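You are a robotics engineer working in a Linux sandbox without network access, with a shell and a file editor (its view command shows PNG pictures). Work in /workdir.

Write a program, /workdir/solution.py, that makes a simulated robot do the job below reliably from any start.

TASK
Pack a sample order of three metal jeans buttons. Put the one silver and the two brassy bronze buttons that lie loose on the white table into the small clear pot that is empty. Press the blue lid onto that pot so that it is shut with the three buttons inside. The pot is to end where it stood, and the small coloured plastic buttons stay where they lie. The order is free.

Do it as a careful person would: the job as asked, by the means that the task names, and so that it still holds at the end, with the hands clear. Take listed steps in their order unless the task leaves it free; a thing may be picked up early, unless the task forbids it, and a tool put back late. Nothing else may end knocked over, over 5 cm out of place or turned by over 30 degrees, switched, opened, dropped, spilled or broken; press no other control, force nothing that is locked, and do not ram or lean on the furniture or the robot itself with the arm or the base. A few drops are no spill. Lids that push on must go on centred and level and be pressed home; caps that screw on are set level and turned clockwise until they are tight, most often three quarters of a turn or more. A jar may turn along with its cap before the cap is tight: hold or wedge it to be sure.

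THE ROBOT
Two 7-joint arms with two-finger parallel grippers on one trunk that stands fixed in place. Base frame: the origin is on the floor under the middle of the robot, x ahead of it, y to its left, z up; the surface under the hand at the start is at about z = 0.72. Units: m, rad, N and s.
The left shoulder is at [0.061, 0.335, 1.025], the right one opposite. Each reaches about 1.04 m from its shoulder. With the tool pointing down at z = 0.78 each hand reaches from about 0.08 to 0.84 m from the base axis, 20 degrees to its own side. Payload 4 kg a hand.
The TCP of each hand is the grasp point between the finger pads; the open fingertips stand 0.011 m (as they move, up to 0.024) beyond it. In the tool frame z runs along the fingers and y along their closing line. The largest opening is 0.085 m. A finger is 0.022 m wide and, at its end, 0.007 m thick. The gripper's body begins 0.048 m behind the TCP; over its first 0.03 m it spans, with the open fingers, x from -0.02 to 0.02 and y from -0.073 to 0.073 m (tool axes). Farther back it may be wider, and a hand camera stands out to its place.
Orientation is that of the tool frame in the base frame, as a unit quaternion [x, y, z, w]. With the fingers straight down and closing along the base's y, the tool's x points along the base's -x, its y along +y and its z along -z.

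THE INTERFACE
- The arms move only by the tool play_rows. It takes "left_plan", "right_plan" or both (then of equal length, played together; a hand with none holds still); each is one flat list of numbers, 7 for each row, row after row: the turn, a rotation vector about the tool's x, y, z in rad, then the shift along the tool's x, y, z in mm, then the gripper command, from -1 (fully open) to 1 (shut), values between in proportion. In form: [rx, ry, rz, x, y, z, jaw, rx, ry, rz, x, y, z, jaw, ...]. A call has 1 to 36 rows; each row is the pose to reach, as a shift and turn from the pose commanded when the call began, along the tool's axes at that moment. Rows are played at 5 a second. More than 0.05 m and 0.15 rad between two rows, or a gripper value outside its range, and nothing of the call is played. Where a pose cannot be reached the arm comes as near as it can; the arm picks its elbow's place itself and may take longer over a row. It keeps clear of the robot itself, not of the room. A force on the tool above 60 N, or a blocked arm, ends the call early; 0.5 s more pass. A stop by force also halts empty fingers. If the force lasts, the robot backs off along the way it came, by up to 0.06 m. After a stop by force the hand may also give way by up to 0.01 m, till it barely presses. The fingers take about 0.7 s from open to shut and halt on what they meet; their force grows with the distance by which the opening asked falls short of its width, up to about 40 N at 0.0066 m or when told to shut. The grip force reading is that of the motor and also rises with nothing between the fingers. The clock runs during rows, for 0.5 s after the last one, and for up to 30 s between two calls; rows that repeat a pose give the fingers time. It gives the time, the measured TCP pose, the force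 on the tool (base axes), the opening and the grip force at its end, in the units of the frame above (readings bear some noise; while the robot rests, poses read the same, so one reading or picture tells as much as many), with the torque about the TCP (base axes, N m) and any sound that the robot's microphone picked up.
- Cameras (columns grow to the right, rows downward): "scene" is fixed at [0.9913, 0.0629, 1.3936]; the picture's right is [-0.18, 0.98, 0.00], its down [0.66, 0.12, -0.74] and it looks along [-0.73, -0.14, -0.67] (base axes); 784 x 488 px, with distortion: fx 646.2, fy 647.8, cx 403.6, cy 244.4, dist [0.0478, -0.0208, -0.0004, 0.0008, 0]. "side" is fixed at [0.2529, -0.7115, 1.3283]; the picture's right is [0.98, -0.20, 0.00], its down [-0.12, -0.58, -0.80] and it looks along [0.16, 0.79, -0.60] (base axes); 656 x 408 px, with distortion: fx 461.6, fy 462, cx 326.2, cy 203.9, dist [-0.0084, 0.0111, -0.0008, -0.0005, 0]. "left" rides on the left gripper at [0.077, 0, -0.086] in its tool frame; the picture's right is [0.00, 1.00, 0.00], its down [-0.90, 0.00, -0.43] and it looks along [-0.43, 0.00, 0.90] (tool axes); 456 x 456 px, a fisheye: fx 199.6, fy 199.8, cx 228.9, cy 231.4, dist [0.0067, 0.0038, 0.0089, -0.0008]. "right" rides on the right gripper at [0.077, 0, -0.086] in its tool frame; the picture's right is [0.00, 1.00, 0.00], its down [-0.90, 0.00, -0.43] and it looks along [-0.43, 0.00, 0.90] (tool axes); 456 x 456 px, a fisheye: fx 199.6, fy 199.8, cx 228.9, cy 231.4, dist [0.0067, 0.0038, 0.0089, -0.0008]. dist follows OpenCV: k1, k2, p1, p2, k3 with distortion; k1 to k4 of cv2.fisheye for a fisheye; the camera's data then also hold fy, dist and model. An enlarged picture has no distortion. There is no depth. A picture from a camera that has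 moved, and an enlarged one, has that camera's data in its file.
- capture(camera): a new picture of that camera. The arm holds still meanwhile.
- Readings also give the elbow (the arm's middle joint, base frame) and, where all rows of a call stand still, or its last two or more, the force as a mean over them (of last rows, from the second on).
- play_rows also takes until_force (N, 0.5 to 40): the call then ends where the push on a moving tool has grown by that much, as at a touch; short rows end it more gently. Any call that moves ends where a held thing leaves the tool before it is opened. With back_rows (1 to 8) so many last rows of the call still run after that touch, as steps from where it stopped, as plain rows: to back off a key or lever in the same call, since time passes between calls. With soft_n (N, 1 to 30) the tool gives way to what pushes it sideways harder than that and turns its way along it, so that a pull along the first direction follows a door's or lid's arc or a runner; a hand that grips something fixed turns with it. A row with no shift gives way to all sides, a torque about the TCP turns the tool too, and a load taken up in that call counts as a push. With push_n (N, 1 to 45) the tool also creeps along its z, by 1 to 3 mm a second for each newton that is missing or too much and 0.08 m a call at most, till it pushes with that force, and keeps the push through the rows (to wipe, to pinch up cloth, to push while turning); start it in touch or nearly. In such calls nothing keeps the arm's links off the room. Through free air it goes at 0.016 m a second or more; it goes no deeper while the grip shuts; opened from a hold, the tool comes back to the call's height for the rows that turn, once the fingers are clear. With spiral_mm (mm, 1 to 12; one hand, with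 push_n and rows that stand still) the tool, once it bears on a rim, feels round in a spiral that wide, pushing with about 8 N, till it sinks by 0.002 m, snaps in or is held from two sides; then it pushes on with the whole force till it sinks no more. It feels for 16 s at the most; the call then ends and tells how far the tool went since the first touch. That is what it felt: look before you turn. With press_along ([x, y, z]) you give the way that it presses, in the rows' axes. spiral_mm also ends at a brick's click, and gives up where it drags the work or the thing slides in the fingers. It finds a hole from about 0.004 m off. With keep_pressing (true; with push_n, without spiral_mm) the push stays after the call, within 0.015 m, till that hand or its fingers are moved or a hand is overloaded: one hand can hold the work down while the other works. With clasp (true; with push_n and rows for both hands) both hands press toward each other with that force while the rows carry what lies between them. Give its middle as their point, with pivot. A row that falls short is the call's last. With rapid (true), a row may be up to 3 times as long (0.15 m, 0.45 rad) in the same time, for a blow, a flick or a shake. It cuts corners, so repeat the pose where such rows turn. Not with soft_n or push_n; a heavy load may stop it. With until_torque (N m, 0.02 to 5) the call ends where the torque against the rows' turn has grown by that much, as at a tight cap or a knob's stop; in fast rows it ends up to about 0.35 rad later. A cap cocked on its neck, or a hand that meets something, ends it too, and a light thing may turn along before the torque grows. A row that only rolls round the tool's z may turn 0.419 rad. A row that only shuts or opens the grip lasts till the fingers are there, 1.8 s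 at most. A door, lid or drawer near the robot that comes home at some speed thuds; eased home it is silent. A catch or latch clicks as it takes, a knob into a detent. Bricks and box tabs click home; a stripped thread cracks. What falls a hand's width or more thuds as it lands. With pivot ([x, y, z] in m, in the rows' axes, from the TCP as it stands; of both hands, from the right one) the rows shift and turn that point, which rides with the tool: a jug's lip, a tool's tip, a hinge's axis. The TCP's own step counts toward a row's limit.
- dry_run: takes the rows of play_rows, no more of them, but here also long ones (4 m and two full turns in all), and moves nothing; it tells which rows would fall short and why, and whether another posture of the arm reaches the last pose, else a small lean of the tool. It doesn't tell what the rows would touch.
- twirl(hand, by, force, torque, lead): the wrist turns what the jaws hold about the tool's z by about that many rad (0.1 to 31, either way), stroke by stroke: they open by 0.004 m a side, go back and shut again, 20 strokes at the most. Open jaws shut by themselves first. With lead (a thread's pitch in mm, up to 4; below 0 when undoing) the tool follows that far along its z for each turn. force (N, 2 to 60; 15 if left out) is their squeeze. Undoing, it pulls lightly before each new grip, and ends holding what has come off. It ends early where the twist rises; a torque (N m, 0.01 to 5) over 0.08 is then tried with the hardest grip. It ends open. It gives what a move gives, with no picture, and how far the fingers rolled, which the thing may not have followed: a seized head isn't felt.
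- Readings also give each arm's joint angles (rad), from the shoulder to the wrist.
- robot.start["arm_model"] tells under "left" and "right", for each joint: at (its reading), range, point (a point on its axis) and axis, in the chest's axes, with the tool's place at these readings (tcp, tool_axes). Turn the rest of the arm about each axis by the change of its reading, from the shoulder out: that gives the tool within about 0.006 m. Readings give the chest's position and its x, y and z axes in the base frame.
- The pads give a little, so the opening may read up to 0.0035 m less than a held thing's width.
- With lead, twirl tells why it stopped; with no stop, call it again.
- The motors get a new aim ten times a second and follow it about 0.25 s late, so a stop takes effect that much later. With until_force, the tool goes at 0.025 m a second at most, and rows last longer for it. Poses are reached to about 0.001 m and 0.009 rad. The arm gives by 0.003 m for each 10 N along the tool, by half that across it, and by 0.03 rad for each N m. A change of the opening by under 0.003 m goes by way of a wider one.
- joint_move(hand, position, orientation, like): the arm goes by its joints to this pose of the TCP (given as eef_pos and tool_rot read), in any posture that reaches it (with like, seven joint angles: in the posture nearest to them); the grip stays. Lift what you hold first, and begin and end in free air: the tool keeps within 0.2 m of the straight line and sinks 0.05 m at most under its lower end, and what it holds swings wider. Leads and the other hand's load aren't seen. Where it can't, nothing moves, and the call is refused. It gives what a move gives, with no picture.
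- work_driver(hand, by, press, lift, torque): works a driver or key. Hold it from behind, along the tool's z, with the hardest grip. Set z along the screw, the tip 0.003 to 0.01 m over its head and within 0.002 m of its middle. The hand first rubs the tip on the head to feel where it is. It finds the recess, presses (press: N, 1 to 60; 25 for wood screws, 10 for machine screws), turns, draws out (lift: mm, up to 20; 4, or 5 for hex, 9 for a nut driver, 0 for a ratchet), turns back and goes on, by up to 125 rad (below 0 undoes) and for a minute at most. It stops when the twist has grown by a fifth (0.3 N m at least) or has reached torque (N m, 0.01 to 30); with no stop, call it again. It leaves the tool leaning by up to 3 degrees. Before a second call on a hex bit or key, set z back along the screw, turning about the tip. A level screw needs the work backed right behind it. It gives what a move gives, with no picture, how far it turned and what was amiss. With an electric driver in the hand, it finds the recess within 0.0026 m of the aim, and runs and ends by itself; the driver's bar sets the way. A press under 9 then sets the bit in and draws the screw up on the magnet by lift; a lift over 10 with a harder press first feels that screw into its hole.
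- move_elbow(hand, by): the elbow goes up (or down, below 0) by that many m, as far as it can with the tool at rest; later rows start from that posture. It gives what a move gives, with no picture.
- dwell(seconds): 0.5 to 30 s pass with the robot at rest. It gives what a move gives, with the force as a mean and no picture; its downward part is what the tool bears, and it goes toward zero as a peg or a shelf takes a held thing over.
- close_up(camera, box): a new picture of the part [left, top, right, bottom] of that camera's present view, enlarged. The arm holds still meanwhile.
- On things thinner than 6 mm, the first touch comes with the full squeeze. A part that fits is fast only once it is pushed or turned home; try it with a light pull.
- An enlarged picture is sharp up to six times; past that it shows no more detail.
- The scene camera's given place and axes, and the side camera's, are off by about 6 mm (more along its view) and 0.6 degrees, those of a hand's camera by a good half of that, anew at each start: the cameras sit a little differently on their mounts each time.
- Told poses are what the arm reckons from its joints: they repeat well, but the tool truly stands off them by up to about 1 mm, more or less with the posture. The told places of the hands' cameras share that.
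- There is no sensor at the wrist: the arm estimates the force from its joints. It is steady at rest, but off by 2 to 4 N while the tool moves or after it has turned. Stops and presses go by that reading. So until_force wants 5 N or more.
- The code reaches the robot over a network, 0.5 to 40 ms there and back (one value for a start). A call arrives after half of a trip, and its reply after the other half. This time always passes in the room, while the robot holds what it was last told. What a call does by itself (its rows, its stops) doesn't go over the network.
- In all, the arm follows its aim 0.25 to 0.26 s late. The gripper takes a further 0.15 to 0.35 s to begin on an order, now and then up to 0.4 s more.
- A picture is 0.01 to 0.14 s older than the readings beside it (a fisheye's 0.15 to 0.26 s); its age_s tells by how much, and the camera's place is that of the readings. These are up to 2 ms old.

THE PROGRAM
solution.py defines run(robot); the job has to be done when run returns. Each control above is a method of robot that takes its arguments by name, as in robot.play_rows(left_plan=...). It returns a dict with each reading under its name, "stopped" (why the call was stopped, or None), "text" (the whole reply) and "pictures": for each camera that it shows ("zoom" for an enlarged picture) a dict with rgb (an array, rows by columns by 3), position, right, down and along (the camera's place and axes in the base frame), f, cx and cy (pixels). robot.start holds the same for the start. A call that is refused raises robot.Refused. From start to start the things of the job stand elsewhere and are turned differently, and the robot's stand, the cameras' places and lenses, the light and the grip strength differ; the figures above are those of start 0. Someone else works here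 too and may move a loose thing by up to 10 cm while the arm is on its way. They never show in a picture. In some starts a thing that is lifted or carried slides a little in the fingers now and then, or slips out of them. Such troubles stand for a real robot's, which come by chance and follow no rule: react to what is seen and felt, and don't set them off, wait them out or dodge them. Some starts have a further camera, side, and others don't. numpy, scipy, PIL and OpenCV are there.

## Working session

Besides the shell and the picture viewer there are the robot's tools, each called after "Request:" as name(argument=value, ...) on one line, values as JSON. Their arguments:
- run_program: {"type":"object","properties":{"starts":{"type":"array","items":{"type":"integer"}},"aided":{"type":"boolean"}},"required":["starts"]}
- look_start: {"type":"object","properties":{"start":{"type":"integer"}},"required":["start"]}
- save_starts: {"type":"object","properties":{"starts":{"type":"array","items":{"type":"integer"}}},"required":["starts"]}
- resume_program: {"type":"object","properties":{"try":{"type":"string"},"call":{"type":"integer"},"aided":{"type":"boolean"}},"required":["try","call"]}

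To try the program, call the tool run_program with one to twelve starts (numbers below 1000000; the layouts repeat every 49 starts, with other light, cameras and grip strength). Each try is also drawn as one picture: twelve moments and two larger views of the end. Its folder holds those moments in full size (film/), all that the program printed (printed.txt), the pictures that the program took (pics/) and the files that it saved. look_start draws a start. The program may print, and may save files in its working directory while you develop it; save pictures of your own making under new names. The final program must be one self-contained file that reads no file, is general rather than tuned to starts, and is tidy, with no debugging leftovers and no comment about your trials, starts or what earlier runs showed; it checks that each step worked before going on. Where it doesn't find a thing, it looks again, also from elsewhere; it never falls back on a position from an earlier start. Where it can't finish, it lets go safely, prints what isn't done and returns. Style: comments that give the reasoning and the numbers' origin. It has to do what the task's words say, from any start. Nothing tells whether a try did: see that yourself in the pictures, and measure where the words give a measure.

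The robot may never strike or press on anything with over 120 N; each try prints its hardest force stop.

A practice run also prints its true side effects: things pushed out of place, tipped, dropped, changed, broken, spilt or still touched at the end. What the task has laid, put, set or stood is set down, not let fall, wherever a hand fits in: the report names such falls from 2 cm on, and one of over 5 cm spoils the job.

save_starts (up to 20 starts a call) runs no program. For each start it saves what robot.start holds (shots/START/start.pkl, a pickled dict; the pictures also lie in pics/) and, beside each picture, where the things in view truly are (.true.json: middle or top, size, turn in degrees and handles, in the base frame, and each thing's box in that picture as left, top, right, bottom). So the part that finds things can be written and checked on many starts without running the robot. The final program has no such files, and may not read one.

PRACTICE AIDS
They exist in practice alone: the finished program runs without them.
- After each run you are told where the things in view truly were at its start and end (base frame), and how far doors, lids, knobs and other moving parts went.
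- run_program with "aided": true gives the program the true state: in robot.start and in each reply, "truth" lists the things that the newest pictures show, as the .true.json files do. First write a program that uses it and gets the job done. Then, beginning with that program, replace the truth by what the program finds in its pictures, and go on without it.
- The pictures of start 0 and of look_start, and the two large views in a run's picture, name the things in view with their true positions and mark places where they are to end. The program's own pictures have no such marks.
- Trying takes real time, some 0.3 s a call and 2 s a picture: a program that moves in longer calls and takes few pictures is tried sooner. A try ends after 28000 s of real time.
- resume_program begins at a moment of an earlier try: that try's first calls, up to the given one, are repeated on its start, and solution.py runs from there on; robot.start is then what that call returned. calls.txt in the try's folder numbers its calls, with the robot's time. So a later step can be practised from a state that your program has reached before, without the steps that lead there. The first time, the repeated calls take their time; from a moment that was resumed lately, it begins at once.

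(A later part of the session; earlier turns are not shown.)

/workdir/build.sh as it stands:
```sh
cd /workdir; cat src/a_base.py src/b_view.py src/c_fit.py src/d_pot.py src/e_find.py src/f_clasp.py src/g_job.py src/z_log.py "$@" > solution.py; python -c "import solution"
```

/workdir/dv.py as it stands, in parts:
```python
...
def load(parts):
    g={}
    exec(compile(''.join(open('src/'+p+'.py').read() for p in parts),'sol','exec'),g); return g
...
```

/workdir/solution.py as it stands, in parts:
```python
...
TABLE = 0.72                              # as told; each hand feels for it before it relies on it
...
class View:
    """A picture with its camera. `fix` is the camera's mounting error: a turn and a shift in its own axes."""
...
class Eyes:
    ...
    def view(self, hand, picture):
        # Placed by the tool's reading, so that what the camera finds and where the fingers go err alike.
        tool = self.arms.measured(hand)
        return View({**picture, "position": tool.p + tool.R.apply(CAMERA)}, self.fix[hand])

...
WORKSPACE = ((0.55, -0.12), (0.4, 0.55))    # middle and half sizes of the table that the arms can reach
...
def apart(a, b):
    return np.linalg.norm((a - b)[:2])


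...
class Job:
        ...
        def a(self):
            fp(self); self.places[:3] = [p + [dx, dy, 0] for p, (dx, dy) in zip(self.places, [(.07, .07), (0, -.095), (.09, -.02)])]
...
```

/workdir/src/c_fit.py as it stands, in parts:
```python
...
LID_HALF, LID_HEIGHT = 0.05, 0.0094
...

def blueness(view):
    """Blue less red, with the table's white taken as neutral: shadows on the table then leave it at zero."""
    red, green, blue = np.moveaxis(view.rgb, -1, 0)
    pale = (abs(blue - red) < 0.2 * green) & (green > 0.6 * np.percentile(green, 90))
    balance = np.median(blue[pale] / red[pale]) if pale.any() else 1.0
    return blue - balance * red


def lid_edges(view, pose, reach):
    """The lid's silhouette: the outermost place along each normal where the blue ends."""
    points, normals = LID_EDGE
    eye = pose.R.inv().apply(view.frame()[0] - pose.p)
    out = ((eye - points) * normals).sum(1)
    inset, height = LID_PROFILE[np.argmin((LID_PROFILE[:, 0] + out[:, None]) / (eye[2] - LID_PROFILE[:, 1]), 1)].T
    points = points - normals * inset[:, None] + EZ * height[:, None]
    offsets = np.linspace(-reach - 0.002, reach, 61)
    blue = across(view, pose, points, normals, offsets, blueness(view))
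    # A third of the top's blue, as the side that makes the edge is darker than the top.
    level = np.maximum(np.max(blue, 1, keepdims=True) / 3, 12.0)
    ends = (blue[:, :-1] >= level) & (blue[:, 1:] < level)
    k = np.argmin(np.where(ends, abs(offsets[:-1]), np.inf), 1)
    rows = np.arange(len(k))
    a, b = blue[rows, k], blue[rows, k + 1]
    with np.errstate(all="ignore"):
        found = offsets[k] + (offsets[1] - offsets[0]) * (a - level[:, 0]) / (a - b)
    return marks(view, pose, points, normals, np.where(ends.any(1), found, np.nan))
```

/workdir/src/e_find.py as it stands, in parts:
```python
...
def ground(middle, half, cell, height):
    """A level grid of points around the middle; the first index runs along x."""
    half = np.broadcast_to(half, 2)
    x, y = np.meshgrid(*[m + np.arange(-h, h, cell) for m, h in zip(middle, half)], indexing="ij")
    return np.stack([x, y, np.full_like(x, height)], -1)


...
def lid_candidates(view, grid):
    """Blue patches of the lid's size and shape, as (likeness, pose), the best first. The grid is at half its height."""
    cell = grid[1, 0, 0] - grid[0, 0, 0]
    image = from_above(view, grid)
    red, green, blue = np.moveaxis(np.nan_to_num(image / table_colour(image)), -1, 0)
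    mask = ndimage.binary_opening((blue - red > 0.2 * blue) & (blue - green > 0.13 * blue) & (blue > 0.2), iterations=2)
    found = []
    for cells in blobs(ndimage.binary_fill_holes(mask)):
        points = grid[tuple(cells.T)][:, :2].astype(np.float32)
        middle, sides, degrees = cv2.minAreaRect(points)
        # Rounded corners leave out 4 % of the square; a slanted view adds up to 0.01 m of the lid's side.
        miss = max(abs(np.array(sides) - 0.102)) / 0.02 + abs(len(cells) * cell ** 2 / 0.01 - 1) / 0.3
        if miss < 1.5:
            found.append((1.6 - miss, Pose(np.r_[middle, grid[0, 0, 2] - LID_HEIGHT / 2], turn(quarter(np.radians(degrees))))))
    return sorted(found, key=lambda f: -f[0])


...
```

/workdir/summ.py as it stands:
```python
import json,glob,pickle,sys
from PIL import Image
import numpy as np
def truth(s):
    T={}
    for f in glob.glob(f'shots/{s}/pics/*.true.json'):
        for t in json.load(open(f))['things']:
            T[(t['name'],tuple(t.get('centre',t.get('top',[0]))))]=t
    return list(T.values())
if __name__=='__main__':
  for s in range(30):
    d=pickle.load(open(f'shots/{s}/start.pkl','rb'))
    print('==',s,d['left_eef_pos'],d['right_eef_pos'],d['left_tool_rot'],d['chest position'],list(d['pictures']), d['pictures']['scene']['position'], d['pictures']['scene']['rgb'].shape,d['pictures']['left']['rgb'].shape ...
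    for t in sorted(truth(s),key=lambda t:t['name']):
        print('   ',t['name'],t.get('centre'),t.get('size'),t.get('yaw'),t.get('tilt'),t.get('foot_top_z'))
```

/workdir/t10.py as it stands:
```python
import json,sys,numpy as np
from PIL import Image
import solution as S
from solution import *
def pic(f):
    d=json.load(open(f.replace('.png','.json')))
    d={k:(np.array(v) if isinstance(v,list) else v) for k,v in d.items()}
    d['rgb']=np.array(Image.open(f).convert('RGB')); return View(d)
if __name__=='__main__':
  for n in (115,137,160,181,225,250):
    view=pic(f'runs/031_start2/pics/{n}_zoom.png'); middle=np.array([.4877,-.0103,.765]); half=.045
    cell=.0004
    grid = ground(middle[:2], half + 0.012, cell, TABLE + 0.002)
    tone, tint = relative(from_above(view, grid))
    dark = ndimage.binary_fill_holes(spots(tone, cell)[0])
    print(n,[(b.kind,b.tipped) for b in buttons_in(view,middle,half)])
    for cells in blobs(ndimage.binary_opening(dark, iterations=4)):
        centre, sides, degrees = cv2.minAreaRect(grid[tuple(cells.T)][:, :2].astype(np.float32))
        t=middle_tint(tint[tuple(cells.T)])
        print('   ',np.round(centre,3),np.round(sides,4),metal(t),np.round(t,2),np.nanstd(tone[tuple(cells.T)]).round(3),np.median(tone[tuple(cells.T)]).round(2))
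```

```bash
cd /workdir; python - <<'E'
p='src/c_fit.py'; s=open(p).read()
old=s[s.index("def blueness("):s.index("def lid_edges(")]
new='''def other_hue(red, green, blue):
    """Where a blue is too greenish for the lid: blue less green is 0.58 of blue less red on the lid, 0.5 on the cloth."""
    return ndimage.gaussian_filter(blue - green - 0.54 * (blue - red), 1.5) < 0


def blueness(view):
    """Blue less red, with the table's white taken as neutral: shadows on the table then leave it at zero."""
    red, green, blue = np.moveaxis(view.rgb, -1, 0)
    pale = (abs(blue - red) < 0.2 * green) & (green > 0.6 * np.percentile(green, 90))
    if pale.any():
        red, green = (c * np.median(blue[pale] / c[pale]) for c in (red, green))
    cloth = ndimage.binary_opening(other_hue(red, green, blue) & (blue - red > 10), iterations=3)
    return np.where(cloth, 0, blue - red).astype(np.float32)


'''
open(p,'w').write(s.replace(old,new))
p='src/e_find.py'; s=open(p).read()
s=s.replace("(blue - red > 0.2 * blue) & (blue - green > 0.13 * blue) & (blue > 0.2), iterations=2)","(blue - red > 0.2 * blue) & (blue > 0.2) & ~other_hue(red, green, blue), iterations=2)")
open(p,'w').write(s)
E
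cp solution.py old_sol.py; sh build.sh; cat > t16.py <<'E'
import glob,pickle,old_sol as O
from t10 import *
from summ import truth
n=[0,0,0];f=[0,0]
for s in range(30):
    d=pickle.load(open(f'shots/{s}/start.pkl','rb')); t=[t for t in truth(s) if t['name']=='pot lid'][0]
    g=ground(*WORKSPACE,.002,TABLE+LID_HEIGHT/2)
    for p in d['pictures'].values():
        n[2]+=1
        for k,M in enumerate((O,S)):
            c=M.lid_candidates(View(p),g); hit=[apart(x[1].p,np.array(t['centre']))<.03 for x in c]
            n[k]+=any(hit); f[k]+=len(hit)-sum(hit)
print('old,new,views',n,'false',f)
for fn in sorted(glob.glob('runs/034_start20/pics/3[0-3]*.png')):
    if 'zoom' in fn: continue
    v=pic(fn); print(fn[-14:],[c[1].p[:2].round(3) for c in lid_candidates(v,g)],end=' ')
print()
R=[]
for fn in ['runs/034_start20/pics/207_zoom.png','runs/034_start20/pics/208_zoom.png','runs/034_start27/pics/197_zoom.png','runs/034_start21/pics/190_zoom.png']:
    R.append(cv2.applyColorMap(np.clip(blueness(pic(fn))*1.7,0,255).astype(np.uint8),cv2.COLORMAP_JET)[...,::-1])
R+= [np.array(Image.open(f'runs/034_start21/pics/{k}_zoom.png').convert('RGB')) for k in (256,257)]
R+= [np.array(Image.open(f'runs/034_start21/pics/{k}_zoom.png').convert('RGB'))[100:400,170:470] for k in (258,259)]
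R=[cv2.resize(x,(400,400)) for x in R]
Image.fromarray(np.vstack([np.hstack(R[:4]),np.hstack(R[4:])])).save('v/a.png')
d=0
for fn in glob.glob('runs/031_start*/pics/*_zoom.png')[::4]:
    v=pic(fn); a,b=O.blueness(v),blueness(v); x=np.mean((abs(a-b)>20)); 
    if x>.001: print(fn[5:],round(x,4),end='; ')
E
python t16.py; tail -4 runs/034_start21/log.txt
```

```text
old,new,views [115, 115, 120] false [np.int64(1), np.int64(0)]
s/308_left.png [array([ 0.53, -0.36])] s/311_left.png [] /316_right.png [array([ 0.528, -0.358])] /319_right.png [array([ 0.538, -0.362])] /322_right.png [array([ 0.537, -0.351])] /324_scene.png [array([ 0.529, -0.356])] s/325_side.png [array([ 0.529, -0.364])] s/334_left.png [] s/337_left.png [] 
031_start9/pics/148_zoom.png 0.0623; 031_start9/pics/182_zoom.png 0.0018; 031_start9/pics/126_zoom.png 0.0633; 031_start9/pics/189_zoom.png 0.0165; 031_start9/pics/213_zoom.png 0.0653; loose lid [ 0.6762 -0.3246  0.7589] [  0.2205   0.0992 -34.2857] [1.0, 1.0, 1.0]
room [ 0.6762 -0.3246  0.7589] -34.2855 0.0093
lid [ 0.  -0.8  0.6] [-0.1 -0.1  0.2] [0.66 0.83]
lid [ 1.4  0.  -0.5] [ 0.2 -0.  -0.4] [0.7  0.71]
```

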